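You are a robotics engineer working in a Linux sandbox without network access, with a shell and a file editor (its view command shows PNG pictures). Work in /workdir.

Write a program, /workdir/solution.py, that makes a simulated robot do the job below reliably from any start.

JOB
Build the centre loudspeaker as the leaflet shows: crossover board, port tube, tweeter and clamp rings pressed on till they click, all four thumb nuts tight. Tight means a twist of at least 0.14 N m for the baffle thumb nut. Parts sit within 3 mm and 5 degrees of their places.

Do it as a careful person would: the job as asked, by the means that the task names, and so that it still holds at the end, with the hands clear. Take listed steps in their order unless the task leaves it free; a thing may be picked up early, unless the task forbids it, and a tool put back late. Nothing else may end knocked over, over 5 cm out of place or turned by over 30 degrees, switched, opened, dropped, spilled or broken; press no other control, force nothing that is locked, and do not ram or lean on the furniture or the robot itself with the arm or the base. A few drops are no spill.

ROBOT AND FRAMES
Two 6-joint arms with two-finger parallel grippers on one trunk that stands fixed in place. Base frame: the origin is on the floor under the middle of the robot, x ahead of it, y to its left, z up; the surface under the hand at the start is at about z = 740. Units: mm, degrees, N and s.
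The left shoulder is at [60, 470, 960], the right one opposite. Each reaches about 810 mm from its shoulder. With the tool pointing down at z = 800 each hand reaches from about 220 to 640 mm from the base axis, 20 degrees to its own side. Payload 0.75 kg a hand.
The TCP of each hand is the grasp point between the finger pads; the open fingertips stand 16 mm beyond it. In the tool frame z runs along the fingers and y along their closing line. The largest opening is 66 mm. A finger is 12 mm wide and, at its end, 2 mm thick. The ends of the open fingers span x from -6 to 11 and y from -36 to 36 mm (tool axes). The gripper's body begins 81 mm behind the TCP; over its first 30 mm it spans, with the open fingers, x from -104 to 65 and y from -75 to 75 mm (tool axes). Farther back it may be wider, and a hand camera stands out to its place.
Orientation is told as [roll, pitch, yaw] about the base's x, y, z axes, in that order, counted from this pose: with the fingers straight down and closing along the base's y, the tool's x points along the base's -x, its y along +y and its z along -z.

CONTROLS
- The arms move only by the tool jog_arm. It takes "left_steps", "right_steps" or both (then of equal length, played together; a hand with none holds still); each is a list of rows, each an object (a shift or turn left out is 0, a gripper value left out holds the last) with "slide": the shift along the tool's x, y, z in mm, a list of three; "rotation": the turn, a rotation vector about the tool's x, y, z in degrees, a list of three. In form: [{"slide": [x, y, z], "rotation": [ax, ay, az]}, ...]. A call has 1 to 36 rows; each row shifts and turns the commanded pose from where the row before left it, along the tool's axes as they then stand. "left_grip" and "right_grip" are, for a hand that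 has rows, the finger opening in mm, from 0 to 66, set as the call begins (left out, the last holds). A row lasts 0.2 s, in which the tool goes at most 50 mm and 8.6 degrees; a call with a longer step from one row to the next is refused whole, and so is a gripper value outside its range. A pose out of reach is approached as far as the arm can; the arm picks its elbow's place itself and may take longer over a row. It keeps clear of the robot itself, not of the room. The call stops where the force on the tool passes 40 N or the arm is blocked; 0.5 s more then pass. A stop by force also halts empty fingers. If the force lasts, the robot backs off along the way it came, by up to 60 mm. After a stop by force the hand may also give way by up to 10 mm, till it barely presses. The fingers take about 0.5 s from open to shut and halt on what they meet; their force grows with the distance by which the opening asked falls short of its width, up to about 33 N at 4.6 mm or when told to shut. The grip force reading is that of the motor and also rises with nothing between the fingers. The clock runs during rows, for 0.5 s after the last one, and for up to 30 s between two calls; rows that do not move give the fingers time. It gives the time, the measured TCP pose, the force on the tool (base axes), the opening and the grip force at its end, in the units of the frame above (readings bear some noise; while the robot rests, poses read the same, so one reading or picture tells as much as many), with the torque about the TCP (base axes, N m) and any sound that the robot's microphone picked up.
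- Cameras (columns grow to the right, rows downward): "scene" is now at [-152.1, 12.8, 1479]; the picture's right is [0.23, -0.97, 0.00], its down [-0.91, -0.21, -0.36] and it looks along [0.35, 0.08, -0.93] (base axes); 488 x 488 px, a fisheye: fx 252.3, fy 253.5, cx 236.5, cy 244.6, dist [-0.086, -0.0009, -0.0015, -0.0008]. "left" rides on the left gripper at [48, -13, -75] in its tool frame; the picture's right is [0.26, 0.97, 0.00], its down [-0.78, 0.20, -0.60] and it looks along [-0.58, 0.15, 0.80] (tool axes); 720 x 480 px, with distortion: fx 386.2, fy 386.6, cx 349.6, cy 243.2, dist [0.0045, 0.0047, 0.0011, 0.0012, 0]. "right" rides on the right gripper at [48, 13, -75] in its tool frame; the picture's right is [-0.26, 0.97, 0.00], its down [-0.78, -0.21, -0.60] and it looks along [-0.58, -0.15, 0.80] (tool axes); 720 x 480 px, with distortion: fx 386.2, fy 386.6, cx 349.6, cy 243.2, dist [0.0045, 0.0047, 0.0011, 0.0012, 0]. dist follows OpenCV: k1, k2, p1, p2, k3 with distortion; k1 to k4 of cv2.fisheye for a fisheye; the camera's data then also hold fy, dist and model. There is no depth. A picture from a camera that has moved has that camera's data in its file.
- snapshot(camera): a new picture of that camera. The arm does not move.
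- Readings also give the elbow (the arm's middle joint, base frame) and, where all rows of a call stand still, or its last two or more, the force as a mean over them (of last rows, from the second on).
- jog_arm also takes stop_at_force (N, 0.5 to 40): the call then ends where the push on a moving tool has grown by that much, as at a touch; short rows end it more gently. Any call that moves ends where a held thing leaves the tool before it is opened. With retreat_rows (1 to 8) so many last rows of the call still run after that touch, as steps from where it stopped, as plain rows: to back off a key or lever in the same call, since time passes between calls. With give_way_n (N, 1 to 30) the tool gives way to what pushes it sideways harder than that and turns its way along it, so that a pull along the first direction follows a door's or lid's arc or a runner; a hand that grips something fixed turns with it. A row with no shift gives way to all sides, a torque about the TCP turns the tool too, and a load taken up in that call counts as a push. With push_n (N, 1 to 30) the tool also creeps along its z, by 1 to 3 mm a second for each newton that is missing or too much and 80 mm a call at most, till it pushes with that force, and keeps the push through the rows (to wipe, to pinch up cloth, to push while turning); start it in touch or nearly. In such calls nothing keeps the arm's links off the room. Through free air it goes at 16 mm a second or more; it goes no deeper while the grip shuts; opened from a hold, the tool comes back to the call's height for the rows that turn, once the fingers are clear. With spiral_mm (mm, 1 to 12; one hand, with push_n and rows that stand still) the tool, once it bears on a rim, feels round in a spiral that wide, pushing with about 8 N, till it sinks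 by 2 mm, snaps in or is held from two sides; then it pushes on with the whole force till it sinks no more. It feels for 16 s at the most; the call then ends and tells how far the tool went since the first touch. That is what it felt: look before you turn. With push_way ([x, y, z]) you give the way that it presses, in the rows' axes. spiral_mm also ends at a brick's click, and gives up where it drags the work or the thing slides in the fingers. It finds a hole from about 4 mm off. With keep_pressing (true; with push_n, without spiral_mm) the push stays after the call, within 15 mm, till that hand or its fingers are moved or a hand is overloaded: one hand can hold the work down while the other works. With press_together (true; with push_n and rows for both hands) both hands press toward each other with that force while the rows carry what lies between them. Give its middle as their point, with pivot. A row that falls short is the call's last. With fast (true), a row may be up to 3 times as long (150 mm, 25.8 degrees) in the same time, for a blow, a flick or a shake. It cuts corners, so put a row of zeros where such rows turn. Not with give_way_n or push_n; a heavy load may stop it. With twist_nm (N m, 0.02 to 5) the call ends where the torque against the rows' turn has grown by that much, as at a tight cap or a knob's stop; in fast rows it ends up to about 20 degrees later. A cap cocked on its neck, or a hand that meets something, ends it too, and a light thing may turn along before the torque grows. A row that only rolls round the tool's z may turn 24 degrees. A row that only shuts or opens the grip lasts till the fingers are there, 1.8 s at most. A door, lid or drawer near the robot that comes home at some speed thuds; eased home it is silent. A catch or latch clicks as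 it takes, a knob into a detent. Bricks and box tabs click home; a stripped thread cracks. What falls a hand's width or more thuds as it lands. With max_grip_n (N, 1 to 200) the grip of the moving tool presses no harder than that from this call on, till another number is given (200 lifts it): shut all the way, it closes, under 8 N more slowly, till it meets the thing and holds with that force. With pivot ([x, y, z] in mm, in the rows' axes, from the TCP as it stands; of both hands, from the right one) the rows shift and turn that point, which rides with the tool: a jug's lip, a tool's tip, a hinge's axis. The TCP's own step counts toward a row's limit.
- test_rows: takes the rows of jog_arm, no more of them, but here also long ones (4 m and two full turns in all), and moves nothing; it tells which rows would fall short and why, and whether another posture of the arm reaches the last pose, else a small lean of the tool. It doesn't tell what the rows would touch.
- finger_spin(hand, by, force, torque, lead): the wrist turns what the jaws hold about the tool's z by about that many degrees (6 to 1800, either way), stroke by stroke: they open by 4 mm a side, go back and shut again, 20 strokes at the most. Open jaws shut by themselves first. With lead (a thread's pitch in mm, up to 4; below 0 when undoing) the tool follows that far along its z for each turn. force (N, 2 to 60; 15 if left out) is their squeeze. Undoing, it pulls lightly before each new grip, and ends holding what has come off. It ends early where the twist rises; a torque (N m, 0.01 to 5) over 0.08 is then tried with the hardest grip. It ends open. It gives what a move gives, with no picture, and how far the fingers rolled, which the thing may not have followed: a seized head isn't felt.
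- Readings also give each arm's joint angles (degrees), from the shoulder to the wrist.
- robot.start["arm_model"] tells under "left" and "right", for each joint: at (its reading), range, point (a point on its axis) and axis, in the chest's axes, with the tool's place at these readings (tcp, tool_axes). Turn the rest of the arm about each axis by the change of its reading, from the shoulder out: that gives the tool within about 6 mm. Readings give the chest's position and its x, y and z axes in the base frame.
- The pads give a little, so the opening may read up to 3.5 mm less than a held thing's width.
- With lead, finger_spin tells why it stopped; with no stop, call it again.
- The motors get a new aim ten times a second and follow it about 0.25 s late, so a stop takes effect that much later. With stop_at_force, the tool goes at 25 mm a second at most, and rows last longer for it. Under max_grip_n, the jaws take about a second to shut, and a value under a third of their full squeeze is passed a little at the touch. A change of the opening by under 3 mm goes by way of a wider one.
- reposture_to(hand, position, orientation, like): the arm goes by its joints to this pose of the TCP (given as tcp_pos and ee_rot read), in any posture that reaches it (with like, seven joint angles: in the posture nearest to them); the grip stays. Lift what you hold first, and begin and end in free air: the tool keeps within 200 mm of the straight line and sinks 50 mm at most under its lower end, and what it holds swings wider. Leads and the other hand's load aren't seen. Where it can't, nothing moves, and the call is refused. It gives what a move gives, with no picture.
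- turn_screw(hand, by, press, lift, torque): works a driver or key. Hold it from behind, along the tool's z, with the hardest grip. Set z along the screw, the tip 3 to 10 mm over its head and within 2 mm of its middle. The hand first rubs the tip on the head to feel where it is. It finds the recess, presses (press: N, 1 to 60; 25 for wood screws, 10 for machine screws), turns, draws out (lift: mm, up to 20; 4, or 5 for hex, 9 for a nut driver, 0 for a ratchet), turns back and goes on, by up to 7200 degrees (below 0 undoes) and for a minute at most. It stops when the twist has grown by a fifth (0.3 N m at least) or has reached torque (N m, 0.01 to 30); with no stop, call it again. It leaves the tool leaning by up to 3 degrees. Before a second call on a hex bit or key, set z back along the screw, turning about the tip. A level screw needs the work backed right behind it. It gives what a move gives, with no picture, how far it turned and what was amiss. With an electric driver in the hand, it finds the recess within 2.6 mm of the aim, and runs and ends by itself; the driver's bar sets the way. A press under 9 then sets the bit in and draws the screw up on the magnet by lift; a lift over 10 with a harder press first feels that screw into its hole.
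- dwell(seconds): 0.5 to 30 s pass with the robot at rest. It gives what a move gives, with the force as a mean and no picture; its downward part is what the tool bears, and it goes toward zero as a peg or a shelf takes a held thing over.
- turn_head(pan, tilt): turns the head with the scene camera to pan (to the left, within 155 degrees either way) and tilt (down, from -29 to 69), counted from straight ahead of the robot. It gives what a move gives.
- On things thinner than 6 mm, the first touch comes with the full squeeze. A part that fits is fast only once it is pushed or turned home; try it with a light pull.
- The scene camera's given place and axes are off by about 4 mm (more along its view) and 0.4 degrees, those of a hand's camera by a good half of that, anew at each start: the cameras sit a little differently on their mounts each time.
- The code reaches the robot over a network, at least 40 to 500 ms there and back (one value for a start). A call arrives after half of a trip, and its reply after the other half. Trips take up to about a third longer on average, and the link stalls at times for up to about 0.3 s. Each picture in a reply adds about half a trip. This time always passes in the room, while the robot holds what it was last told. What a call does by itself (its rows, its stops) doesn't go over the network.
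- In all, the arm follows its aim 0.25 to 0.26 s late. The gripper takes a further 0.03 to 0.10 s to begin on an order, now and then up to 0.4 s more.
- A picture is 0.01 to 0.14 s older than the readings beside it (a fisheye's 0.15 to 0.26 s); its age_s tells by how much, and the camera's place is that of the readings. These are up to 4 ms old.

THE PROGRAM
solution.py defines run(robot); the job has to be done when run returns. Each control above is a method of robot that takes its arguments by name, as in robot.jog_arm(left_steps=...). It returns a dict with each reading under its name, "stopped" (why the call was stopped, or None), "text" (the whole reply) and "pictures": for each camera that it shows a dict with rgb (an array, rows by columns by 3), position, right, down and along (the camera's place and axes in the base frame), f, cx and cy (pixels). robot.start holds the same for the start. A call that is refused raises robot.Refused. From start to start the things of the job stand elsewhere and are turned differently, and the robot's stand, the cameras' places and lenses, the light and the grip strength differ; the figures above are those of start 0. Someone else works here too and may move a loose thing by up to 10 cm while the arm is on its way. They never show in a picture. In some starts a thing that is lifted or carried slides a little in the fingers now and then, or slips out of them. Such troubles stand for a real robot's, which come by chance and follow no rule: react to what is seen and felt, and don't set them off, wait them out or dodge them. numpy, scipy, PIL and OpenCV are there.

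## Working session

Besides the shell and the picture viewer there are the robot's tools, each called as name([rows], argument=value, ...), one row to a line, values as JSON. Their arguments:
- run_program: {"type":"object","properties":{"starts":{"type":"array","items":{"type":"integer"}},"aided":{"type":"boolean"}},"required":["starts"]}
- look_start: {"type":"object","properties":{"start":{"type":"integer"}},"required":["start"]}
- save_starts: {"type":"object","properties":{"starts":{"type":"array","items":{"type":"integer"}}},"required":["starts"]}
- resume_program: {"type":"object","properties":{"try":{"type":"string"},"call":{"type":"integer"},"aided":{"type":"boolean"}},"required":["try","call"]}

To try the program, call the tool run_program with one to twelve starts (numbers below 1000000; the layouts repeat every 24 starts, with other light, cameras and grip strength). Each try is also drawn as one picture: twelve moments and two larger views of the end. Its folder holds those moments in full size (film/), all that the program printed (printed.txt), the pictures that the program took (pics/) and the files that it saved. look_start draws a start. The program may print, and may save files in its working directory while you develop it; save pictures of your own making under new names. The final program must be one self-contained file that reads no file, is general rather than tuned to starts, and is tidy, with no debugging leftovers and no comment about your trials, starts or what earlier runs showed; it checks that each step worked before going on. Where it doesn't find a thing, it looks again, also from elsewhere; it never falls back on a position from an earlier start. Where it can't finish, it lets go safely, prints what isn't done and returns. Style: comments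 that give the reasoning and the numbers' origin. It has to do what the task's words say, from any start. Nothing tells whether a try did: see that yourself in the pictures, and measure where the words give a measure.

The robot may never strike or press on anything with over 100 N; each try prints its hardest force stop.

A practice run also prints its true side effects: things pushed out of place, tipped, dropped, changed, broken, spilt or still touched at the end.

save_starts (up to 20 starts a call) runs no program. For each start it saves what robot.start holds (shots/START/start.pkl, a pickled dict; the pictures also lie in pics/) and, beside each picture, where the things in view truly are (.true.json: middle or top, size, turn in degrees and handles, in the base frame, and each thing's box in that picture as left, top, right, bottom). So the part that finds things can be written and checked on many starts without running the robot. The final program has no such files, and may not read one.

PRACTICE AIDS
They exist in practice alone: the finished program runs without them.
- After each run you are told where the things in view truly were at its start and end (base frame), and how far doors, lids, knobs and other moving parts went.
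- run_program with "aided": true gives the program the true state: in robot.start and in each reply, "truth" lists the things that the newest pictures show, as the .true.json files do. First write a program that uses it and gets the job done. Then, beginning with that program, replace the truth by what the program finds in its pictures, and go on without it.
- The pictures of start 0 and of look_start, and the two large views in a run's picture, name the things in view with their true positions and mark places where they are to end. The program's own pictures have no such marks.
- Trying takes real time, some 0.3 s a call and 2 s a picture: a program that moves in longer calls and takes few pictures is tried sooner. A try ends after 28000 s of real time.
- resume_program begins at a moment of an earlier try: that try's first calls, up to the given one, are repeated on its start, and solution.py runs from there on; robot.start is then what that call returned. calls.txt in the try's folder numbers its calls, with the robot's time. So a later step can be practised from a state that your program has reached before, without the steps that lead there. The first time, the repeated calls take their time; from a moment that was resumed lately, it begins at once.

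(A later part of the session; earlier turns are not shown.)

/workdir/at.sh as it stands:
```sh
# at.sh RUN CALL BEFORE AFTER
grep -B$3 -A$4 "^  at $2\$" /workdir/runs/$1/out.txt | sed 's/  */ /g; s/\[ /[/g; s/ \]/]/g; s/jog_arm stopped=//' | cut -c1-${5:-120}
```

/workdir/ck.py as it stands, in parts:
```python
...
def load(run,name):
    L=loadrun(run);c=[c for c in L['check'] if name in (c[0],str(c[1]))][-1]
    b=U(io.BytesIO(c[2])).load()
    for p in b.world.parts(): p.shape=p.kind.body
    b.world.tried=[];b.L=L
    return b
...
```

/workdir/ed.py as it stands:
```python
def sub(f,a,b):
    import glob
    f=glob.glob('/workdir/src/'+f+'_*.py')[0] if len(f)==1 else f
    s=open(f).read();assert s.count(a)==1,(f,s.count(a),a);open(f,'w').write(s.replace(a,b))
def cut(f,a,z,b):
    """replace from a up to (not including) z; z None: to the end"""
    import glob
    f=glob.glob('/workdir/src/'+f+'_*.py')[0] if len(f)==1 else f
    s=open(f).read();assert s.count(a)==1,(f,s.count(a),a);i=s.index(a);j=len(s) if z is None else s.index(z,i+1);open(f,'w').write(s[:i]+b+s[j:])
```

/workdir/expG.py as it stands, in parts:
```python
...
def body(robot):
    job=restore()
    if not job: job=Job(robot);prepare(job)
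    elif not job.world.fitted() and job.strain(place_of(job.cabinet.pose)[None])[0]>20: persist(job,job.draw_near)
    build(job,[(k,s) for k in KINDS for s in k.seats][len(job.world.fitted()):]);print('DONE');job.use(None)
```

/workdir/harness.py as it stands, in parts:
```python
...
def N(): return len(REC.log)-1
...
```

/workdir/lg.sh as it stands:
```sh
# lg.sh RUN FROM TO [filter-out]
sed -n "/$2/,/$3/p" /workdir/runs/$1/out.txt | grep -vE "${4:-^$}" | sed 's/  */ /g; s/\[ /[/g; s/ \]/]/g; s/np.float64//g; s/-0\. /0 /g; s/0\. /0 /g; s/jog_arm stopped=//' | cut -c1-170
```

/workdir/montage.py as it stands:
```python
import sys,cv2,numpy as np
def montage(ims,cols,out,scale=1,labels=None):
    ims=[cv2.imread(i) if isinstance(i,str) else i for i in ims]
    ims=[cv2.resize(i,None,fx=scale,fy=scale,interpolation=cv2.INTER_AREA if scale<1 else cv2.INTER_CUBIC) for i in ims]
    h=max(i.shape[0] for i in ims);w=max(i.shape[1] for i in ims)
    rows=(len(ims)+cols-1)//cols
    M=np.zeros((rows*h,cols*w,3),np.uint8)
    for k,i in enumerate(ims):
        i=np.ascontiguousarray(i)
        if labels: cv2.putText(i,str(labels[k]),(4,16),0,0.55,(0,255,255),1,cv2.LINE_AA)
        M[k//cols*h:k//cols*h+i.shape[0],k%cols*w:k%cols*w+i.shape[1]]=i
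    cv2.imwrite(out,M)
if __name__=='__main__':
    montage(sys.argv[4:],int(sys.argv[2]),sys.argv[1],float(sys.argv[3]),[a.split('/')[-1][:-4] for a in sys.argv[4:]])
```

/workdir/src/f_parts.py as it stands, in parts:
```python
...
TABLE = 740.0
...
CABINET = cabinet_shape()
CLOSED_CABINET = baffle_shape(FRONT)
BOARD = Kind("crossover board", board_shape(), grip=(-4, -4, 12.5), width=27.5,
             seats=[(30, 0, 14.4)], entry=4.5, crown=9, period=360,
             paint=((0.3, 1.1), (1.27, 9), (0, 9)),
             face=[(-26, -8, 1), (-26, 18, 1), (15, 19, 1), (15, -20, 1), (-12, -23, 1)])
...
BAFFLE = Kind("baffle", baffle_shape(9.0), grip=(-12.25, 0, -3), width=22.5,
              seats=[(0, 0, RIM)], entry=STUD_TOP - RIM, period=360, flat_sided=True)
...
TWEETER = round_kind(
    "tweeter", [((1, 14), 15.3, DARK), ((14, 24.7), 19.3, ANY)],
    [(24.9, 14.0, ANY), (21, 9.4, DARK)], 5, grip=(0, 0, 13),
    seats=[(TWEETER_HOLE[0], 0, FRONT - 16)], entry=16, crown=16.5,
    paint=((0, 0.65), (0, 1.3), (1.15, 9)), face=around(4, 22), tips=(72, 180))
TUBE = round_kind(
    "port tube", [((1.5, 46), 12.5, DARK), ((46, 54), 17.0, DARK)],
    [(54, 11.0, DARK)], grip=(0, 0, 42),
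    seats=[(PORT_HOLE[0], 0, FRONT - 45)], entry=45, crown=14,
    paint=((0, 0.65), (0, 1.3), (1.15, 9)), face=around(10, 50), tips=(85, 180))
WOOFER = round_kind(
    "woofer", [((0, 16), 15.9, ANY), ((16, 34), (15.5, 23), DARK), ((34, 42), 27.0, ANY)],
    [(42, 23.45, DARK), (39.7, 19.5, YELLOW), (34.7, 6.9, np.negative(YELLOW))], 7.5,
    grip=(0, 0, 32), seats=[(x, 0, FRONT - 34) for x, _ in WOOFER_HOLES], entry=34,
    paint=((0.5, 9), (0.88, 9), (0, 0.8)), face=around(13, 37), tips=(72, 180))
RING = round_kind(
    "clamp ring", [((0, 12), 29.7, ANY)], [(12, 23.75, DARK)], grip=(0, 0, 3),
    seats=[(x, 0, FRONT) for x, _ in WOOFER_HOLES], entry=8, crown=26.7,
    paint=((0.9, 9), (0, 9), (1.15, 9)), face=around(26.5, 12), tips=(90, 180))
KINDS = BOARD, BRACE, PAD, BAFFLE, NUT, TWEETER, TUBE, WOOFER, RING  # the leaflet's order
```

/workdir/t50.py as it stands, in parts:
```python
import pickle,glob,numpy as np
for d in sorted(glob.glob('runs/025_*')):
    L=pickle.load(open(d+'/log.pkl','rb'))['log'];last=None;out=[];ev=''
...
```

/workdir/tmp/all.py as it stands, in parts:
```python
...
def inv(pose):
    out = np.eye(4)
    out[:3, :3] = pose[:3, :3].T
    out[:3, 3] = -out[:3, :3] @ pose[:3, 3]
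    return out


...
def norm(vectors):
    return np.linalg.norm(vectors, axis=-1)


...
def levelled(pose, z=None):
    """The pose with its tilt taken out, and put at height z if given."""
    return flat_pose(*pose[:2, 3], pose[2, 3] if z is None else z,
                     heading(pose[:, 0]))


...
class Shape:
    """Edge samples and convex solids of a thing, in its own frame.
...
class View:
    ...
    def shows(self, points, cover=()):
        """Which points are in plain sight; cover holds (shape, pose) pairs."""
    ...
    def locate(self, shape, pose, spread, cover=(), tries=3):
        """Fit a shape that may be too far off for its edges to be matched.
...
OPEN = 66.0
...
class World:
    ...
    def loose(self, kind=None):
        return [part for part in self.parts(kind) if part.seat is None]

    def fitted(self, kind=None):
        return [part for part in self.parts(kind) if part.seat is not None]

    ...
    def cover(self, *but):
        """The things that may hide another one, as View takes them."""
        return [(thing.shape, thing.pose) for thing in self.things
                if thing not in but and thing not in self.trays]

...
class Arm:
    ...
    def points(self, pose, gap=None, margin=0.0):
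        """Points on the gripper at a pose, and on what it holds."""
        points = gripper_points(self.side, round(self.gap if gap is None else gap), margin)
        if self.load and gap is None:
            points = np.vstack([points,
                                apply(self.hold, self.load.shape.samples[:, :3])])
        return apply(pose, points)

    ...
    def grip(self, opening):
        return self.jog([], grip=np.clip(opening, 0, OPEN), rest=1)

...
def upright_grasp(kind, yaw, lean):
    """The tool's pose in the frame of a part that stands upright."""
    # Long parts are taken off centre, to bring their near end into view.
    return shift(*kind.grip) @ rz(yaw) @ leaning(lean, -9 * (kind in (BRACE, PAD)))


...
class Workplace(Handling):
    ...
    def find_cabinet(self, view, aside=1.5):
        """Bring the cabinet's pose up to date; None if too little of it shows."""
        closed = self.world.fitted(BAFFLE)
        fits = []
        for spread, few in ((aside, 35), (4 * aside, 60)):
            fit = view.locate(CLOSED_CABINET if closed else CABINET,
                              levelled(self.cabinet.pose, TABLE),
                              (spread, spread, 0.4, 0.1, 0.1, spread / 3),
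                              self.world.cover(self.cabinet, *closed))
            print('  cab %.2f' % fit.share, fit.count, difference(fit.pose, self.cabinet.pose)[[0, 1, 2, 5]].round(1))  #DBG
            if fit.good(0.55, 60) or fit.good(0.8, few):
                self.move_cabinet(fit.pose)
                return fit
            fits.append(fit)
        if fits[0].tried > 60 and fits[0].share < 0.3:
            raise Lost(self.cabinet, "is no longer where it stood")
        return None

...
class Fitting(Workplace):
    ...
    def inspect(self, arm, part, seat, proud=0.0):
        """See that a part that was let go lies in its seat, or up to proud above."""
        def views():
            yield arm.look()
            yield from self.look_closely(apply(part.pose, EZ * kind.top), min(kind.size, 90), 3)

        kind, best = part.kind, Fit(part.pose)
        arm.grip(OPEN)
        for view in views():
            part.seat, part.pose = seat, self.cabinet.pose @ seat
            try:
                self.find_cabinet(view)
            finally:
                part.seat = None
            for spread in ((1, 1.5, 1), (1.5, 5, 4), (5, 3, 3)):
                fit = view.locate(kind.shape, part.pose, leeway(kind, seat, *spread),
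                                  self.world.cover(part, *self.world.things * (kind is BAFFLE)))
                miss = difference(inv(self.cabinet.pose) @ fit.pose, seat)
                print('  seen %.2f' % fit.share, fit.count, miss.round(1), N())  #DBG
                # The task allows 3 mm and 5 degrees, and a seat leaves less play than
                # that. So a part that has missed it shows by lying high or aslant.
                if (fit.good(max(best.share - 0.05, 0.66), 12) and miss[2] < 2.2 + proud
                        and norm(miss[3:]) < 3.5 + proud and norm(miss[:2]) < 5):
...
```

```bash
cd /workdir && cat src/b_shapes.py; grep -n "def visible" -A48 src/d_view.py | cut -d- -f2-; grep -n "def closed" -A24 src/f_parts.py | cut -d- -f2-;  grep -n "def round_kind" -A24 src/f_parts.py | cut -d- -f2-
```

```text
# ----------------------------------------------------------------------------
# Shapes: the edges by which a thing is known, and the solids that hide them.
# ----------------------------------------------------------------------------

# How the colour changes across an edge, going away from the face that it
# bounds, as weights on red, green and blue. ANY takes a change of any kind.
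ANY = (0.0, 0.0, 0.0)
DARK = (0.34, 0.33, 0.33)
LIGHT = (-0.34, -0.33, -0.33)
PALE = (0.0, -0.2, -0.8)
GREY = (0.9, 0.0, -0.8)
GREEN = (1.0, -0.2, 0.0)
YELLOW = (-0.5, -0.5, 0.0)
DULL = (1.0, 0.2, -0.2)


class Shape:
    """Edge samples and convex solids of a thing, in its own frame.

    A sample holds a point, its tangent, the outward direction, a colour, and
    whether it is a square corner that only shows as part of the silhouette.
    """

    def __init__(self, step=3.0):
        self.step = step
        self.samples = np.zeros((0, 13))
        self.boxes = []
        self.cones = []
        self.flanks = []

    @staticmethod
    def _rows(points, tangent, outward, colour, corner):
        parts = [np.broadcast_to(np.asarray(part, float), points.shape)
                 for part in (points, tangent, outward, colour)]
        return np.column_stack(parts + [np.full(len(points), float(corner))])

    def _line_rows(self, start, end, outward, colour, step=None, corner=False):
        start, way = np.array(start, float), np.subtract(end, start)
        count = max(1, int(norm(way) / (step or self.step) + 0.37))
        along = (np.arange(count)[:, None] + 1) / (count + 1)
        return self._rows(start + along * way, unit(way), outward, colour, corner)

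    def line(self, start, end, outward, colour=ANY, step=None, corner=False):
        self.samples = np.vstack([self.samples, self._line_rows(
            start, end, outward, colour, step, corner)])

    def circle(self, centre, radius, colour=ANY, step=None, facing=0):
        """A level circle round a disc of that colour.

        facing is 1 or -1 for the silhouette of a solid's top or bottom.
        """
        count = max(12, int(2 * np.pi * radius / (step or self.step)))
        angle = np.arange(count) * 2 * np.pi / count
        out = np.c_[np.cos(angle), np.sin(angle), np.zeros(count)]
        self.samples = np.vstack([self.samples, self._rows(
            centre + radius * out, np.cross(EZ, out), out + facing * EZ, colour,
            facing != 0)])

    def rectangle(self, xs, ys, z, colour=ANY, step=None):
        for x, y, sign in zip(sorted(xs), sorted(ys), (-1, 1)):
            self.line((x, ys[0], z), (x, ys[1], z), sign * EX, colour, step)
            self.line((xs[0], y, z), (xs[1], y, z), sign * EY, colour, step)

    def box(self, xs, ys, zs, colour=None, step=None):
        """A solid box; with a colour, its silhouette is made of edges."""
        box = np.sort([xs, ys, zs], axis=1).T.astype(float)
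        self.boxes.append(box)
        if colour is None:
            return
        middle, half = box.mean(0), (box[1] - box[0]) / 2
        for out in grid(*[(-1, 0, 1)] * 3):
            if np.count_nonzero(out) == 2:
                self.line(middle + half * (out - (out == 0)),
                          middle + half * (out + (out == 0)),
                          out, colour, step, corner=True)

    def cone(self, centre, zs, radii, colour=None):
        """An upright round solid; with a colour, its flanks are edges too."""
        cone = np.array(centre, float), zs, np.broadcast_to(radii, 2)
        self.cones.append(cone)
        if colour is not None:
            self.flanks.append((cone, colour))

    def drum(self, zs, radii, colour=ANY, centre=(0, 0)):
        """A round solid whose whole silhouette is made of edges."""
        self.cone(centre, zs, radii, colour)
        for z, radius, facing in zip(zs, np.broadcast_to(radii, 2), (-1, 1)):
            self.circle((*centre, z), radius, colour, facing=facing)

    def distance(self, points, first=0):
        """How far points are from the solids, from the first box on; below 0 inside."""
        nearest = np.full(len(points), np.inf)
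        excesses = [np.maximum(low - points, points - high)
                    for low, high in self.boxes[first:]]
        for centre, zs, radii in self.cones:
            z = points[:, 2]
            excesses.append(np.c_[
                norm(points[:, :2] - centre) - np.interp(z, zs, radii),
                np.maximum(zs[0] - z, z - zs[1])])
        for excess in excesses:
            nearest = np.minimum(nearest, norm(np.maximum(excess, 0))
                                 + np.minimum(excess.max(1), 0))
        return nearest

    def bounds(self):
        """The lowest and the highest corner of a box round the solids."""
        corners = np.vstack(self.boxes + [
            [np.r_[centre - max(radii), zs[0]], np.r_[centre + max(radii), zs[1]]]
            for centre, zs, radii in self.cones])
        return corners.min(0), corners.max(0)

    def hides(self, points, eye, grow=-0.25):
        """Which points lie behind the solids, grown by a margin."""
        way = eye - points
        way[np.abs(way) < 1e-6] = 1e-6

        def behind(low, high):
            near, far = (low - grow - points) / way, (high + grow - points) / way
            return (np.maximum(np.minimum(near, far).max(1), 0)
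                    < np.minimum(np.maximum(near, far).min(1), 1))

        hidden = np.zeros(len(points), bool)
        if not (self.boxes or self.cones) or not behind(*self.bounds).any():
            return hidden
        for box in self.boxes:
            hidden |= behind(*box)
        level = (way[:, :2] ** 2).sum(1)
        for centre, zs, radii in self.cones:
            # A cone counts as three cylinders that lie inside it.
            cuts = np.linspace(0, 1, 2 if radii[0] == radii[1] else 4)
            offset = points[:, :2] - centre
            nearest = -(offset * way[:, :2]).sum(1) / level
            for part in zip(cuts, cuts[1:]):
                low, high = np.interp(part, (0, 1), zs)
                ends = np.sort(np.clip(
                    (np.array([[low - grow], [high + grow]]) - points[:, 2])
                    / way[:, 2], 0, 1), axis=0)
                closest = offset + np.clip(nearest, *ends)[:, None] * way[:, :2]
                radius = np.interp(part, (0, 1), radii).min() + grow
                hidden |= (ends[0] < ends[1]) & (norm(closest) < radius)
        return hidden

    def edges(self, eye):
        """The edge samples that can be seen from a point."""
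        point, tangent, outward = np.split(self.samples[:, :9], 3, axis=1)
        grazed = (np.abs((outward * (eye - point)).sum(1))
                  < np.abs((np.cross(tangent, outward) * (eye - point)).sum(1)))
        rows = [self.samples[grazed | (self.samples[:, 12] == 0)]]
        for (centre, zs, radii), colour in self.flanks:
            to_eye = eye[:2] - centre
            slope = (radii[1] - radii[0]) / (zs[1] - zs[0])
            cosine = (radii[0] + slope * (eye[2] - zs[0])) / norm(to_eye)
            if abs(cosine) < 0.98:
                for sign in (-1, 1):
                    out = rz(heading(to_eye)
                             + sign * np.degrees(np.arccos(cosine)))[:3, 0]
                    rows.append(self._line_rows(
                        *(np.r_[centre, z] + r * out for z, r in zip(zs, radii)),
                        out, colour, min(self.step, 2.0)))
        rows = np.vstack(rows)
        return rows[~self.hides(rows[:, :3], eye)]


104:    def visible(self, shape, pose, cover=()):
        """The edge samples of a shape that are in plain sight."""
        rows = shape.edges(apply(inv(pose), self.camera[:3, 3]))
        return rows[self.shows(apply(pose, rows[:, :3]), cover)] if cover else rows

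    def outline(self, rows, pose):
        """Pixels of edge samples, and their outward normals in the picture."""
        here = self.project(apply(pose, rows[:, :3]))
        along, out = (self.project(apply(pose, rows[:, :3] + 0.1 * way)) - here
                      for way in (rows[:, 3:6], rows[:, 6:9]))
        normal = unit(along[:, ::-1] * (1, -1))
        return here, normal * np.where((normal * out).sum(1) < 0, -1, 1)[:, None]

    @functools.lru_cache(maxsize=30)
    def slopes(self, blur):
        """The contrast of each colour along the rows and along the columns."""
        soft = cv2.GaussianBlur(self.rgb.astype(np.float32), (0, 0), blur)
        both = cv2.merge([cv2.Sobel(soft, -1, *way) for way in ((1, 0), (0, 1))])
        both *= blur / 8 / SLOPE_UNIT / (soft @ np.float32(DARK) + 25)[..., None]
        return np.clip(both.round(), -127, 127).astype(np.int8).reshape(-1, 6)

    def rank(self, shape, pose, steps, about=None, blur=2.0, cover=(), most=250,
             full=0.08):
        """How well a shape's edges lie on the picture's, after each step.

        Up to most samples are tried; a contrast of full counts fully.
        """
        rows = self.visible(shape, pose, cover)
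        rows = rows[::len(rows) // most + 1]
        if not len(rows):
            return np.zeros(len(steps))
        normal = self.outline(rows, pose)[1].astype(np.float32) * SLOPE_UNIT
        about = pose[:3, 3] if about is None else about
        arms = apply(pose, rows[:, :3]) - about
        scores = []
        for some in np.array_split(steps, len(steps) // 500 + 1):
            turns = Rotation.from_rotvec(some[:, 3:], degrees=True).as_matrix()
            pixels = self.project(arms @ turns.transpose(0, 2, 1)
                                  + about + some[:, None, :3])
            seen = self.sees(pixels)
            index = np.clip(pixels + 0.5, 0, self.size - 1).astype(int)
            slope = self.slopes(blur).take(index[..., 1] * self.size[0] + index[..., 0], 0)
            slope = slope[..., :3] * normal[:, :1] + slope[..., 3:] * normal[:, 1:]
            strength = np.clip(response(slope, rows[:, 9:12]) / full, -0.3, 1)
            # A few samples that happen to lie on edges are no evidence.
            scores.append((strength * seen).sum(1)
                          / (seen.sum(1) + 0.15 * len(rows)))
        return np.concatenate(scores)

186:def round_kind(name, drums, circles, depth=0.0, **rest):
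    return Kind(name, hollow_shape(drums, circles, depth), body=round_shape(drums),
                width=2 * drums[-1][1], **rest)


def around(radius, z, step=60):
    return [apply(rz(angle), (radius, 0, z)) for angle in range(0, 360, step)]


CABINET = cabinet_shape()
CLOSED_CABINET = baffle_shape(FRONT)
BOARD = Kind("crossover board", board_shape(), grip=(-4, -4, 12.5), width=27.5,
             seats=[(30, 0, 14.4)], entry=4.5, crown=9, period=360,
             paint=((0.3, 1.1), (1.27, 9), (0, 9)),
             face=[(-26, -8, 1), (-26, 18, 1), (15, 19, 1), (15, -20, 1), (-12, -23, 1)])
BRACE = Kind("window brace", brace_shape(), grip=(0, 0, 52), width=8,
             seats=[(-75, 0, FLOOR)], entry=65, period=180, flat_sided=True,
             paint=((0.3, 1.2), (0, 1), (0, 0.97)), face=grid([0], span(-38, 38, 16), [60]))
PAD = Kind("felt pad", pad_shape(), grip=(0, 0, 11), width=40,
           seats=[(-35, 0, FLOOR), (95, 0, FLOOR)], entry=65, period=180, flat_sided=True,
           paint=((0.5, 1.15), (1.07, 1.26), (1.3, 9)),
           face=grid((-11, 11), (-32, 0, 32), [22]))
# The baffle is taken by the web between two openings, near its middle.
BAFFLE = Kind("baffle", baffle_shape(9.0), grip=(-12.25, 0, -3), width=22.5,
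              seats=[(0, 0, RIM)], entry=STUD_TOP - RIM, period=360, flat_sided=True)
```

```bash
cd /workdir && cat > t68.py <<'E'
import glob,re,sys,numpy as np,collections
R=collections.defaultdict(list)
for run in sys.argv[1:]:
  for d in sorted(glob.glob(f'runs/{run}_*')):
    L=open(d+'/out.txt').read().splitlines();step=None
    for i,l in enumerate(L):
        if l.startswith('STEP'): step=l.split()[-2];key=(d[5:],l.split()[-1])
        if l.startswith('  over') and L[i-1].startswith('  cab'):
            s,c=L[i-1].split()[1:3];s=float(s);c=int(c);two=L[i-2].startswith('  cab')
            R[step].append((key,(s>.55 and c>=60) or (s>.8 and c>=35 and not two),c))
for k,v in R.items():
    first={}
    for key,ok,c in v: first.setdefault(key,(ok,c))
    print(k,len(first),'unseen at first probe',[(key,c,sum(x[0]==key for x in v)) for key,(ok,c) in first.items() if not ok],'count pct',np.percentile([c for _,c in first.values()],[10,25,50]))
E
python3 t68.py 024 025; cat ck.py
```

```text
board 18 unseen at first probe [(('024_start0', '178'), 56, 1), (('025_start35', '171'), 55, 1)] count pct [61.6  80.25 97.5 ]
brace 18 unseen at first probe [] count pct [143.   150.75 165.5 ]
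pad 34 unseen at first probe [(('024_start0', '294'), 43, 1), (('024_start13', '356'), 51, 1), (('024_start8', '284'), 52, 1), (('025_start31', '302'), 33, 1), (('025_start34', '290'), 53, 1)] count pct [51.3  61.75 95.  ]
baffle 16 unseen at first probe [(('024_start0', '335'), 0, 1), (('024_start1', '343'), 0, 1), (('024_start12', '372'), 0, 1), (('024_start13', '397'), 0, 1), (('024_start3', '354'), 0, 1), (('024_start5', '462'), 0, 1), (('024_start8', '349'), 0, 1), (('025_start14', '338'), 0, 1), (('025_start26', '390'), 0, 1), (('025_start28', '337'), 0, 1), (('025_start30', '395'), 0, 1), (('025_start31', '344'), 0, 1), (('025_start33', '383'), 0, 1), (('025_start34', '352'), 0, 1), (('025_start39', '354'), 0, 1), (('025_start43', '327'), 0, 1)] count pct [0. 0. 0.]
nut 64 unseen at first probe [(('024_start1', '757'), 17, 1), (('025_start31', '685'), 19, 2), (('025_start43', '748'), 27, 1)] count pct [52.  62.  73.5]
tweeter 15 unseen at first probe [] count pct [80.4 85.5 94. ]
tube 15 unseen at first probe [(('024_start0', '1019'), 31, 1), (('024_start1', '920'), 35, 1), (('024_start12', '1024'), 34, 1), (('024_start5', '1099'), 39, 1), (('024_start8', '1386'), 25, 1), (('025_start26', '1116'), 36, 1), (('025_start31', '1452'), 26, 1), (('025_start34', '1366'), 39, 1), (('025_start39', '994'), 43, 1)] count pct [28.  34.5 39. ]
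woofer 30 unseen at first probe [(('024_start0', '1075'), 34, 1), (('024_start0', '1100'), 47, 1), (('024_start1', '1023'), 36, 1), (('024_start13', '1072'), 21, 1), (('024_start3', '1104'), 37, 1), (('024_start5', '1137'), 47, 1), (('024_start5', '1165'), 50, 1), (('025_start26', '1154'), 48, 1), (('025_start26', '1181'), 22, 1), (('025_start31', '1486'), 21, 1), (('025_start34', '1478'), 41, 1)] count pct [32.8  37.25 47.5 ]
ring 30 unseen at first probe [(('024_start0', '1129'), 27, 13), (('024_start1', '1051'), 40, 1), (('024_start13', '1098'), 14, 1), (('024_start13', '1143'), 18, 3), (('024_start3', '1131'), 24, 6), (('024_start3', '1223'), 24, 2), (('024_start5', '1211'), 16, 2), (('024_start5', '1252'), 31, 2), (('024_start8', '1495'), 37, 13), (('025_start14', '1118'), 28, 1), (('025_start26', '1207'), 27, 1), (('025_start28', '1129'), 40, 1), (('025_start28', '1163'), 28, 20), (('025_start30', '1690'), 28, 1), (('025_start30', '1725'), 11, 1), (('025_start31', '1592'), 24, 1), (('025_start31', '1617'), 22, 1), (('025_start33', '1336'), 35, 1), (('025_start34', '1504'), 36, 1), (('025_start34', '1557'), 23, 1)] count pct [17.8 24.  33. ]
"""load(run, checkpoint) -> job with the current sources"""
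import dev,io,pickle,numpy as np
from replay import loadrun
class U(pickle.Unpickler):
    def persistent_load(s,k): return None if k=='ROBOT' else np.zeros((480,720,3),np.uint8) if k=='_BLANK' else getattr(dev,k)
def load(run,name):
    L=loadrun(run);c=[c for c in L['check'] if name in (c[0],str(c[1]))][-1]
    b=U(io.BytesIO(c[2])).load()
    for p in b.world.parts(): p.shape=p.kind.body
    b.world.tried=[];b.L=L
    return b
def view(b,n):
    k=[l for l in b.L['looks'] if l['n']==n][0];p=b.L['log'][n][2]['pictures'][k['side']]
    v=dev.View({**p,'rgb':dev.cv2.imread(p['file'])[:,:,::-1]},k['camera']);v.free=dev.clear_of_fingers(v,k['mount'],k['gap'])
    v.wood=[a for a in b.arms if a.side==k['side']][0].sample.wood;v.tool=k['camera']@dev.inv(k['mount']);v.truth=b.L['log'][n][2].get('truth');v.side=k['side']
    return v
```

```bash
cd /workdir && cp -r src bak/src8 && sed -n 72,103p src/d_view.py && sed -n 153,250p src/d_view.py && grep -n "def hollow_shape" -A14 src/f_parts.py | cut -d- -f2- && grep -n "def baffle_shape" -A18 src/f_parts.py | cut -d- -f2- && grep -n "^class Fit" -A22 src/d_view.py | cut -d- -f2-
```

```text
        return eye + rays * (z - eye[2]) / np.minimum(rays[:, 2:], -1e-3)

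    def sees(self, pixels, border=3):
        """Which pixels are in the picture and clear of the fingers."""
        inside = ((pixels > border) & (pixels < self.size - 1 - border)).all(-1)
        index = np.clip(pixels + 0.5, 0, self.size - 1).astype(int)
        return inside & self.free[index[..., 1], index[..., 0]]

    def shows(self, points, cover=()):
        """Which points are in plain sight; cover holds (shape, pose) pairs."""
        seen = self.sees(self.project(points))
        for shape, pose in cover:
            if seen.any():
                seen[seen] = ~shape.hides(apply(inv(pose), points[seen]),
                                          apply(inv(pose), self.camera[:3, 3]), 1.5)
        return seen

    def detail(self, points, cover=()):
        """Pixels to a level millimetre at points; 0 where they are not seen."""
        ray = self.camera[:3, 3] - points
        return self.shows(points, cover) * self.focal[0] * ray[:, 2] / norm(ray) ** 2

    def tints_at(self, points):
        """The tints that points show, as multiples of those of the bench."""
        index = np.clip(self.project(points) + 0.5, 0, self.size - 1).astype(int)
        return tints(self.rgb[index[..., 1], index[..., 0]]) / self.wood

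    def painted(self, points, paint):
        """Which points show tints between the bounds of paint."""
        here = self.tints_at(points)
        return ((here >= paint[0]) & (here <= paint[1])).all(-1)

    def search(self, shape, pose, steps, about=None, blur=2.0, cover=()):
        """The pose after the step that ranks best, and its score."""
        about = pose[:3, 3] if about is None else about
        scores = self.rank(shape, pose, steps, about, blur, cover)
        return motion(steps[scores.argmax()], about) @ pose, scores.max()

    def scan(self, shape, z, xs, ys, yaws):
        """The best fit of a large, level thing anywhere in a region."""
        middle = np.mean(xs), np.mean(ys)
        steps = grid(span(*xs, 10) - middle[0], span(*ys, 10) - middle[1], *[[0]] * 4)
        pose, _ = max((self.search(shape, flat_pose(*middle, z, yaw), steps, blur=1.3)
                       for yaw in span(*yaws, 5)), key=lambda found: found[1])
        return self.locate(shape, pose, (6, 6, 0.1, 0.01, 0.01, 2))

    def locate(self, shape, pose, spread, cover=(), tries=3):
        """Fit a shape that may be too far off for its edges to be matched.

        Poses drawn from its spread are ranked on a blurred picture, then
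        ever closer round the best ones on a sharper picture.
        """
        doubt = covariance(spread)
        steps = SCATTER @ np.linalg.cholesky(doubt).T
        points = apply(pose, self.visible(shape, pose, cover)[:, :3])
        points = points[self.sees(self.project(points))]
        if len(points) < 8:
            return Fit(pose)
        astray = np.mean([norm(self.project(apply(motion(step, pose[:3, 3]), points))
                               - self.project(points)) for step in steps[:30]])
        blur = 4.0 if astray > 15 else 2.0
        scores = self.rank(shape, pose, steps[:int(100 + 8 * astray ** 2)],
                           blur=blur, cover=cover)
        fits = []
        for step in steps[np.argsort(-scores)[:tries]]:
            guess = moved(pose, step)
            for pixels, blur in ((6, 2.0), (2, 1.3)):
                if astray > 1.5 * pixels:
                    guess, _ = self.search(shape, guess, steps[:400] * pixels / astray,
                                           blur=blur, cover=cover)
            fits.append(self.fit(shape, guess, doubt, cover, pose, (5, 3, 3, 2, 2)))
        return max(fits, key=lambda fit: fit.share * fit.count ** 0.3)

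    def match(self, pixels, normal, colour, reach):
        """Offsets along the normals to the likeliest edges, and their worth."""
        steps = np.arange(-reach - 2, reach + 3)
        profile = 0
        for aside in (-1, 0, 1):
            where = (pixels + aside * normal[:, ::-1] * (1, -1))[:, None] \
                + steps[:, None] * normal[:, None]
            profile = profile + cv2.remap(
                self.rgb, where.astype(np.float32), None, cv2.INTER_LINEAR,
                borderMode=cv2.BORDER_REPLICATE) / 3
        slope = response((profile[:, 2:] - profile[:, :-2]) / 2, colour[:, None])
        before, here, after = slope[:, :-2], slope[:, 1:-1], slope[:, 2:]
        # The grain of the wood stays under a contrast of about 1 % a pixel.
        contrast = here / (profile[:, 2:-2].mean(2) + 25)
        offsets = steps[2:-2] + 0.5 * (before - after) / np.minimum(
            before - 2 * here + after, -1e-6)
        worth = np.clip((contrast - 0.008) / 0.03, 0, 1)
        worth *= (here >= before) & (here > after) & self.sees(
            pixels[:, None] + steps[2:-2, None] * normal[:, None])
        liking = (worth * np.clip(contrast, 0, 0.15) ** 0.5
                  / (1 + (1.5 * steps[2:-2] / reach) ** 2))
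        best = np.arange(len(pixels)), liking.argmax(1)
        return np.where(worth[best] > 0, offsets[best], 0), worth[best]

    def fit(self, shape, pose, spread, cover=(), prior=None,
            reaches=(8, 5, 3, 2, 2)):
        """Move a shape until its edges lie on those in the picture.

        spread tells how far the pose may be from prior: six standard
        deviations or a covariance, of a step as moved() takes it.
        """
        prior = pose if prior is None else prior
        pull = np.linalg.inv(covariance(spread))
        result = Fit(pose)
        for reach in reaches:
            rows = self.visible(shape, pose, cover)
            pixels, normal = self.outline(rows, pose)
            seen = self.sees(pixels)
            if seen.sum() < 8:
                return Fit(pose)
            rows, pixels, normal = rows[seen], pixels[seen], normal[seen]
            offsets, worth = self.match(pixels, normal, rows[:, 9:12], reach)
            points = apply(pose, rows[:, :3])
            by_shift = np.stack(
                [((self.project(points + 0.1 * axis) - pixels) * normal).sum(1)
                 for axis in np.eye(3)], 1) / 0.1
            slopes = np.c_[by_shift,
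                           np.radians(np.cross(points - pose[:3, 3], by_shift))]
            back, step = difference(prior, pose), np.zeros(6)
            for width in np.array([0.8, 0.5, 0.35, 0.3, 0.3]) * reach:
                left = offsets - slopes @ step
                weight = worth / (1 + (left / width) ** 2) ** 1.5 / EDGE_PX ** 2
                sureness = slopes.T @ (slopes * weight[:, None])
                step = np.linalg.solve(
                    sureness + pull, slopes.T @ (weight * offsets) + pull @ back)
            pose = moved(pose, step)
            hit = (worth > 0.15) & (np.abs(offsets - slopes @ step) < 1.2)
153:def hollow_shape(drums, circles, depth):
    """A turned part whose top lets one see that far into it."""
    shape = round_shape(drums, circles)
    centre, (low, high), radii = shape.cones.pop()
    shape.cone(centre, (low, high - depth), radii)
    return shape


class Kind:
    """A sort of part: how it looks, how it is taken and where it belongs.

    paint    bounds on brightness, green over red and blue over red, each as a
             multiple of the bench's wood, that hold at the points of face
    grip     where the fingertips close on it, and width its thickness there
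    seats    its places in the cabinet's frame
92:def baffle_shape(top):
    """A plate with the baffle's holes: the baffle, or the cabinet under it."""
    shape = Shape(2.0)
    shape.box((-145, 145), (-55, 55), (0, top), DARK, 6)
    for x, radius in (PORT_HOLE, TWEETER_HOLE, *WOOFER_HOLES):
        shape.circle((x, 0, top), radius)
    for stud in STUDS:
        if top == FRONT:
            shape.cone(stud, (FRONT + 1, STUD_TOP - 1.5), 2.9, ANY)
            shape.circle((*stud, STUD_TOP), 2.1, facing=1)
        else:
            shape.circle((*stud, top), 3.5)
    return shape


def board_shape():
    shape = Shape(2.0)
    shape.box((-31.1, 31.1), (-26.1, 26.1), (0, 1.4), GREEN, 3)
    for hole in ((25, 20), (25, -20), (-25, -20)):
13:class Fit:
    """A fitted pose, with what the picture says about it."""

    def __init__(self, pose, sureness=np.zeros((6, 6)), count=0, tried=0):
        self.pose = pose
        self.sureness = sureness  # information on moved(pose, step)
        self.count = count  # the edge samples that matched
        self.tried = tried  # and all those in view
        self.share = count / max(tried, 1)

    def good(self, share=0.5, count=30):
        return self.share >= share and self.count >= count


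class View:
    """One picture, with the pose that its camera is believed to have had."""

    def __init__(self, picture, camera=None):
        self.rgb = cv2.GaussianBlur(np.ascontiguousarray(picture["rgb"]), (0, 0), 0.7)
        self.size = np.array(self.rgb.shape[1::-1])
        self.focal = np.array([picture["f"], picture.get("fy", picture["f"])])
        self.centre = np.array([picture["cx"], picture["cy"]])
        self.lens = np.asarray(picture.get("dist", np.zeros(5)), float)
```

```bash
cd /workdir && cat > e7.py <<'E'
from ed import *
sub('b','''        self.flanks = []

''','''        self.flanks = []
        self.bore = 0.0  # the radius of an upright hole through its middle

    def add(self, other, place=np.zeros(3)):
        """Take in another shape, shifted to a place."""
        def shifted(cone):
            centre, zs, radii = cone
            return centre + place[:2], np.add(zs, place[2]), radii

        self.samples = np.vstack([self.samples, other.samples + np.r_[place, np.zeros(10)]])
        self.boxes += [box + place for box in other.boxes]
        self.cones += map(shifted, other.cones)
        self.flanks += [(shifted(cone), colour) for cone, colour in other.flanks]

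''')
sub('b','''(norm(closest) < radius)
''','''(norm(closest) < radius)
        if self.bore:
            ends = [points + way * (z - points[:, 2:]) / way[:, 2:] for *_, z in self.bounds]
            hidden &= norm(np.array(ends)[..., :2]).max(0) > self.bore - grow
''')
sub('f','''KINDS = BOARD''','''RING.body.bore = 23.75
KINDS = BOARD''')
sub('m','''        closed = self.world.fitted(BAFFLE)
        fits = []
        for spread, few in ((aside, 35), (4 * aside, 60)):
            fit = view.locate(CLOSED_CABINET if closed else CABINET,
                              levelled(self.cabinet.pose, TABLE),
                              (spread, spread, 0.4, 0.1, 0.1, spread / 3),
                              self.world.cover(self.cabinet, *closed))
''','''        shape, members, fits = Shape(2.0), self.world.fitted(BAFFLE), []
        shape.add(CLOSED_CABINET if members else CABINET)
        # From near by, the parts in the baffle are most of what shows.
        for part in self.world.fitted():
            if part.kind in (TWEETER, TUBE, WOOFER, RING):
                shape.add(part.kind.shape, part.seat[:3, 3])
                members.append(part)
        for spread, few in ((aside, 35), (4 * aside, 60)):
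            fit = view.locate(shape, levelled(self.cabinet.pose, TABLE),
                              (spread, spread, 0.4, 0.1, 0.1, spread / 3),
                              self.world.cover(self.cabinet, *members))
''')
sub('n','''        arm.grip(OPEN)
        for view in views():
            part.seat, part.pose = seat, self.cabinet.pose @ seat
            try:
                self.find_cabinet(view)
            finally:
                part.seat = None
''','''        part.seat, part.pose = None, self.cabinet.pose @ seat
        arm.grip(OPEN)
        for view in views():
            self.find_cabinet(view)
            part.pose = self.cabinet.pose @ seat
''')
E
python3 e7.py; grep -n "def cabinet_shape" -A3 src/f_parts.py; cat dev.py | head -20
cat > t69.py <<'E'
from dev import *
import dev,ck,glob,sys,io,contextlib,re
Shape.bore=0.0
dev.N=lambda:0
tiles=[]
for d in sorted(glob.glob('runs/025_*')):
    run=d[5:];T=open(d+'/out.txt').read()
    for name,kind in (('tweeter1',TUBE),('tube1',WOOFER),('woofer1',WOOFER),('woofer2',RING),('ring1',RING)):
        if 'checkpoint '+name not in T: continue
        j=ck.load(run,name);S=T.split('checkpoint '+name)[1].split('  over')[0]
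        ns=[int(x) for x in re.findall(r'  hold .* (\d+)\n  cab',S)][-2:];out=[]
        part=j.world.loose(kind)[0];lean=int(re.findall(r'lean (\d+)',S)[-1])
        for n in ns:
            v=ck.view(j,n)
            f=max((v.locate(kind.shape,v.tool@inv(upright_grasp(kind,0,l)),(2,2,2,3,3,.01)) for l in {lean,-lean}),key=lambda f:f.share);part.pose=f.pose
            b=io.StringIO()
            with contextlib.redirect_stdout(b):
                try: r=j.find_cabinet(v)
                except Lost: r=None
            out.append(re.sub(' +',' ',b.getvalue().replace('\n','').replace('cab',''))+('' if r else ' NO'))
        print(run[9:],name,'|'.join(out))
E
OMP_NUM_THREADS=1 python3 t69.py
```

```text
22:def cabinet_shape():
23-    """The open cabinet; its x points away from the terminals."""
24-    shape = Shape(4.0)
25-    shape.rectangle((-145, 145), (-54.9, 54.9), RIM, step=8)
import glob,pickle,sys,time,json
_src=''.join(open(f).read() for f in sorted(glob.glob('/workdir/src/[a-y]_*.py')))
N=lambda:0
open('/workdir/tmp/all.py','w').write(_src)
exec(compile(_src,'/workdir/tmp/all.py','exec'))
np.set_printoptions(suppress=True,linewidth=200,precision=2)
from montage import montage
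def loadlog(run,tag=None):
    L=pickle.load(open(f'/workdir/runs/{run}/log.pkl','rb'))
    return [(i,r) for i,r in enumerate(L) if 'tag' in r and (tag is None or r['tag'] in tag.split(','))]
def darkmask(v):
    d=(v.smooth.max(2)<75).astype(np.uint8)
    d=cv2.morphologyEx(d,cv2.MORPH_OPEN,np.ones((7,7)))
    n,lab,st,_=cv2.connectedComponentsWithStats(d)
    m=np.isin(lab,[i for i in range(1,n) if st[i,4]>15000])
    v.free=cv2.dilate(m.astype(np.uint8),np.ones((11,11)))==0
def draw(v,items,img=None,k=1):
    img=cv2.resize(v.rgb[:,:,::-1],None,fx=k,fy=k,interpolation=cv2.INTER_CUBIC) if img is None else img
    for n,(shape,pose) in enumerate(items):
        rows=v.visible(shape,pose)
14 tweeter1  0.92 227 [ 0.2 -0.2 0.5 -0.1]| 0.88 199 [ 0. -0.2 0.4 -0. ]
14 tube1  0.87 91 [-0.5 -0.2 -0.5 0.1]| 0.89 106 [ 0.1 -0.2 -0.1 0. ]
14 woofer1  0.79 184 [ 0. 0.6 0.8 -0.1]| 0.78 196 [ 0. 0.2 -0.1 -0. ]
14 woofer2  0.60 224 [-0.3 0.8 -0.1 -0.3]| 0.62 218 [ 0.1 -0.2 -0.2 0.3]
14 ring1  0.81 348 [0.3 0.2 0.2 0. ]| 0.82 365 [-0.3 -0. 0.2 0. ]
26 tweeter1  0.68 38 [ 0.3 0.9 -0.1 -0. ] 0.70 39 [ 0.3 0.9 -0.1 -0. ] NO| 0.67 35 [ 0.3 0.4 -0.1 -0. ] 0.67 35 [ 0.3 0.5 -0.1 -0. ] NO
26 tube1  0.89 198 [ 0.5 -0.5 -0.2 0. ]| 0.84 187 [-0.1 -0.1 0.2 -0. ]
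26 woofer1  0.87 218 [ 0. 0.6 -0.1 0. ]| 0.87 176 [ 0.1 0.1 -0.1 0. ]
26 woofer2  0.73 236 [-0.4 0.1 0.1 -0.1]| 0.72 244 [-0.1 -0. -0.2 0.1]
26 ring1  0.78 331 [ 0.1 -0.2 0.5 -0. ]| 0.73 324 [-0.3 0.1 0.1 -0. ]
28 tweeter1  0.73 49 [-0.3 0.3 -0. -0.1] 0.72 49 [-0.5 0.3 -0. -0.3] NO| 0.84 48 [-0.3 -0. -0.1 0. ]
28 tube1  0.91 104 [ 0.1 0.2 -0.4 -0. ]| 0.95 122 [ 0.3 -0.1 0.4 0. ]
28 woofer1  0.94 68 [ 0.3 0. 0.1 -0. ]| 0.95 70 [-0.1 -0.2 0.2 0.1]
28 woofer2  0.77 204 [0.3 0.2 0. 0.4]| 0.72 217 [-0.5 -0.2 -0.1 -0.4]
28 ring1  0.77 221 [ 1.4 5.2 -0. -0.4]| 0.75 210 [ 0.1 -0. 0.3 0. ]
30 tweeter1  0.90 162 [-0.3 -0.4 0.2 -0.2]| 0.95 155 [-0.1 -0. 0.5 0.1]
30 tube1  0.97 208 [-0.1 0.9 -0.5 0. ]| 0.96 205 [ 0.1 0. 0. -0. ]
30 woofer1  0.82 416 [-0.5 -0.9 0.2 -0.2]| 0.79 373 [-0. 0.2 0.1 -0.1]
30 woofer2  0.71 367 [-0.7 0.1 -0.1 0.2]| 0.65 255 [-0. -0.2 -0.2 -0. ]
30 ring1  0.75 268 [-0.8 0.8 0.3 0.4]| 0.66 191 [-0.1 0.3 -0.3 0. ]
31 tweeter1  0.42 16 [ 0.4 -0. -0.3 0. ] 0.42 16 [ 0.4 -0. -0.3 0.1] NO| 0.66 29 [0.3 0.3 0. 0.2] 0.63 27 [ 0.4 0.3 -0. 0.2] NO
31 tube1  0.87 118 [-0.1 -0.1 -0.2 0.1]| 0.86 110 [-0.3 -0.1 0.1 -0.1]
31 woofer1  0.92 106 [-0.2 -0.3 -0.1 -0. ]| 0.92 108 [ 0.2 0.2 0.1 -0.2]
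31 woofer2  0.76 255 [ 0.5 -0.4 0.2 0.5]| 0.72 241 [0.2 0.1 0.2 0. ]
31 ring1  0.67 224 [-0.6 -1.1 0.1 0.3]| 0.66 185 [ 0.6 -0. 0. -0.4]
33 tweeter1  0.84 37 [-0.6 0.8 0.1 -0. ]| 0.92 45 [ 0. 0.1 -0. -0. ]
33 tube1  0.97 161 [ 0.4 -0.3 -0.3 0.1]| 0.90 170 [ 0.1 -0. -0.3 0. ]
33 woofer1  0.99 69 [-0.6 0.1 0.3 0. ]| 0.96 72 [ 0.1 0.1 0.1 -0.1]
33 woofer2  0.81 375 [ 0.5 0.1 -0.4 0.1]| 0.76 310 [-0.2 0. -0.1 -0. ]
33 ring1  0.77 225 [-0.1 -5.6 -0.1 -0.1]| 0.72 225 [-0. 0.1 0.1 0. ]
34 tweeter1  0.96 55 [-0.1 0.5 0.3 0.1]| 0.68 38 [ 0.1 0.1 -0.2 -0.1] 0.68 38 [ 0.1 0.1 -0.2 -0.2] NO
34 tube1  0.88 113 [ 0.1 -0.1 -0.1 -0. ]| 0.89 134 [-0.2 0.1 0. 0. ]
34 woofer1  0.81 167 [ 0. -0.7 -0. -0. ]| 0.81 194 [-0.2 0.1 0.1 0. ]
34 woofer2  0.74 549 [ 0.4 0.7 -0.2 -0.1]| 0.75 436 [-0.1 0.1 -0.1 0. ]
34 ring1  0.70 293 [-0.2 0.3 0.6 -0.2]| 0.64 216 [-0. 0.1 -0.2 -0. ]
39 tweeter1  0.63 45 [ 0.2 0.1 0.4 -0.1] 0.63 45 [ 0.2 0.1 0.4 -0.2] NO| 0.73 43 [ 0.4 0.3 0.4 -0.2] 0.71 42 [ 0.4 0.3 0.4 -0.2] NO
39 tube1  0.88 106 [ 0.1 -0.3 -0.1 0. ]| 0.89 136 [-0.1 0.1 0.2 0.1]
39 woofer1  0.79 169 [-0.7 -0.2 0.3 0. ]| 0.78 184 [-0.1 -0.1 -0.1 0. ]
39 woofer2  0.75 399 [ 0.1 0.1 -0.3 0.1]| 0.72 411 [ 0.2 0.3 0.3 -0. ]
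39 ring1  0.82 344 [-0.6 -0.5 -0.1 -0.1]| 0.81 358 [ 0.2 0.1 0.1 -0. ]
```

```bash
cd /workdir && cat > tr.py <<'E'
"""tr.py RUN NAME N... : truth of things at calls"""
import pickle,sys
L=pickle.load(open(f'runs/{sys.argv[1]}/log.pkl','rb'))['log']
for n in sys.argv[3:]:
    print(n,[(t['centre'],t['tilt'],t['yaw']) for t in L[int(n)][2].get('truth') or [] if sys.argv[2] in t['name']])
E
python3 tr.py 025_start28 ring 1166 1176 1178 1186 1189 1196; python3 tr.py 024_start8 nut 832 835 843; python3 tr.py 025_start39 pad 252 312; python3 tr.py 025_start30 brace 236 239 250 261; sh at.sh 025_start39 1083 4 0;  sh at.sh 025_start30 245 3 0; sh at.sh 025_start30 256 2 5; python3 show.py 025_start28 3 0.5 1176 1178 1186
```

```text
1166 [([349.0, 234.0, 830.0], 0, 93.0), ([621.0, -25.0, 746.0], 0, 98.0)]
1176 [([349.0, 234.0, 830.0], 0, 93.0), ([624.0, -26.0, 788.0], 0, 98.0)]
1178 [([349.0, 234.0, 830.0], 0, 93.0), ([340.0, -11.0, 770.0], 1, -162.0)]
1186 [([349.0, 234.0, 830.0], 0, 93.0), ([342.0, -9.0, 751.0], 10, -163.0)]
1189 [([349.0, 234.0, 830.0], 0, 93.0), ([342.0, -9.0, 751.0], 10, -163.0)]
1196 [([351.0, 239.0, 830.0], 0, 93.0), ([341.0, -3.0, 781.0], 10, -163.0)]
832 [([238.0, 199.0, 831.0], 0, -84.0), ([454.0, -288.0, 753.0], 0, -147.0), ([528.0, -85.0, 747.0], 180, 18.0), ([337.0, -65.0, 831.0], 0, -70.0)]
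835 [([238.0, 199.0, 831.0], 0, -84.0), ([454.0, -288.0, 753.0], 0, -147.0), ([337.0, -65.0, 831.0], 0, -70.0)]
843 [([238.0, 199.0, 831.0], 0, -84.0), ([457.0, -287.0, 753.0], 0, -147.0), ([528.0, -85.0, 747.0], 180, 18.0), ([337.0, -65.0, 831.0], 0, -70.0)]
252 [([333.0, 302.0, 757.0], 0, 8.0), ([382.0, 323.0, 757.0], 0, 3.0)]
312 [([311.0, 294.0, 757.0], 0, 12.0), ([291.0, 72.0, 760.0], 0, -89.0)]
236 [([514.0, 334.0, 778.0], 10, 1.0)]
239 [([514.0, 334.0, 778.0], 10, 1.0)]
250 [([505.0, 334.0, 778.0], 10, 1.0)]
261 [([505.0, 332.0, 778.0], 10, 1.0)]
 watch 0.84 251 [-0.3 -0.1 0. 0.] 1074
 watch 0.81 248 [0.1 -0.1 0.1 0.] 1077
 pick woofer left lean 0 gap 66.0 miss [1.4 -2. 4.4] 1081
Trying again: the fingers do not get round the woofer.
 at 1083
 watch 0.74 114 [1.2 0.6 -2.7 -0.6] 239
 pick window brace left lean 12 gap 30 miss [2.7 -1.1 6.5] 243
Trying again: the fingers do not get round the window brace.
 at 245
 pick window brace left lean 8 gap 30 miss [-3.8 0.5 -9.7] 254
Trying again: the fingers do not get round the window brace.
 at 256
 watch 0.51 82 [3.9 7. 0. -1.8] 258
 watch 0.41 75 [0. 0.1 0. 0.6] 261
 watch 0.55 101 [-8.6 -2.5 0.1 0.2] 261
 pick window brace left lean 8 gap 30 miss [-0.1 0.5 0.1] 265
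 hold 0.21 0.94 68 gap 7.0 [-5.7 0.8 2.1 -0.7 7.9 -0.2] 268
3
```

View /workdir/tmp/m.png

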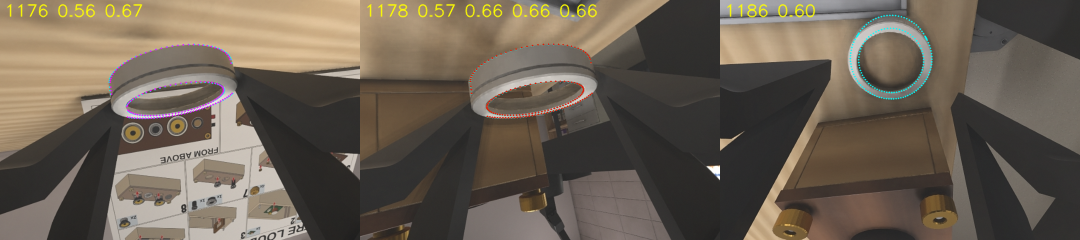

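```bash
cd /workdir && python3 show.py 024_start8 3 0.7 832 835 843; sh lg.sh 024_start8 "watch 0.47 64" "STEP thumb" "cab | nut [01]" | head -24 | cut -c1-90
```

```text
3
 watch 0.47 64 [10.2 -8.3 0 3.2] 832
 watch 0.49 64 [13.9 -9.5 0 13.5] 832
 watch 0.64 83 [12.5 -9.3 -0.3 6.8] 832
 watch 0.39 56 [-2.2 1. 0.1 0.7] 835
 watch 0.41 59 [-3.6 0.3 0 -4.5] 835
 watch 0.55 78 [-2.2 3.4 -10.5 -0.7] 835
 pick thumb nut right lean 18 gap 42.0 miss [-1.4 -1.6 -4.6] 839
Trying again: the fingers do not get round the thumb nut.
 at 841
carry thumb nut [461. -286. 746.] 41 -> [257. 26. 824.] 0 841
 watch 0.47 68 [1.8 0.6 -0.1 2.] 843
 watch 0.47 67 [0.8 -0.5 0 -13.] 843
 watch 0.69 97 [0.7 1.8 -6.7 -0.1] 843
 watch 0.42 62 [-3.4 3.6 0.3 0.5] 846
 watch 0.45 66 [-3.4 3.8 0.1 2.2] 846
 watch 0.58 83 [-3. 2.6 3.5 -0.2] 846
 pick thumb nut right lean 4 gap 42.0 miss [-0.6 -0.4 -0.9] 850
 hold 0.33 0.98 79 gap 18.4 [2.7 -0.1 -9.1 1.6 -26.7 -0.] 853
 hold 0.95 0.95 78 gap 18.4 855
 watch 0.79 103 [0.6 1.4 -0.1 0.] 863
 watch 0.76 99 [0.5 0 -0.3 0.] 866
 pick thumb nut left lean 0 gap 42.0 miss [0.4 -0.5 0.2] 870
 hold 0.77 0.95 77 gap 18.7 [0.5 0.2 -0.1 0.1 0.7 -0.] 873
 hold 0.91 0.90 72 gap 18.7 [0.2 -0.2 -0.5 0.1 0 0.] 875
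```

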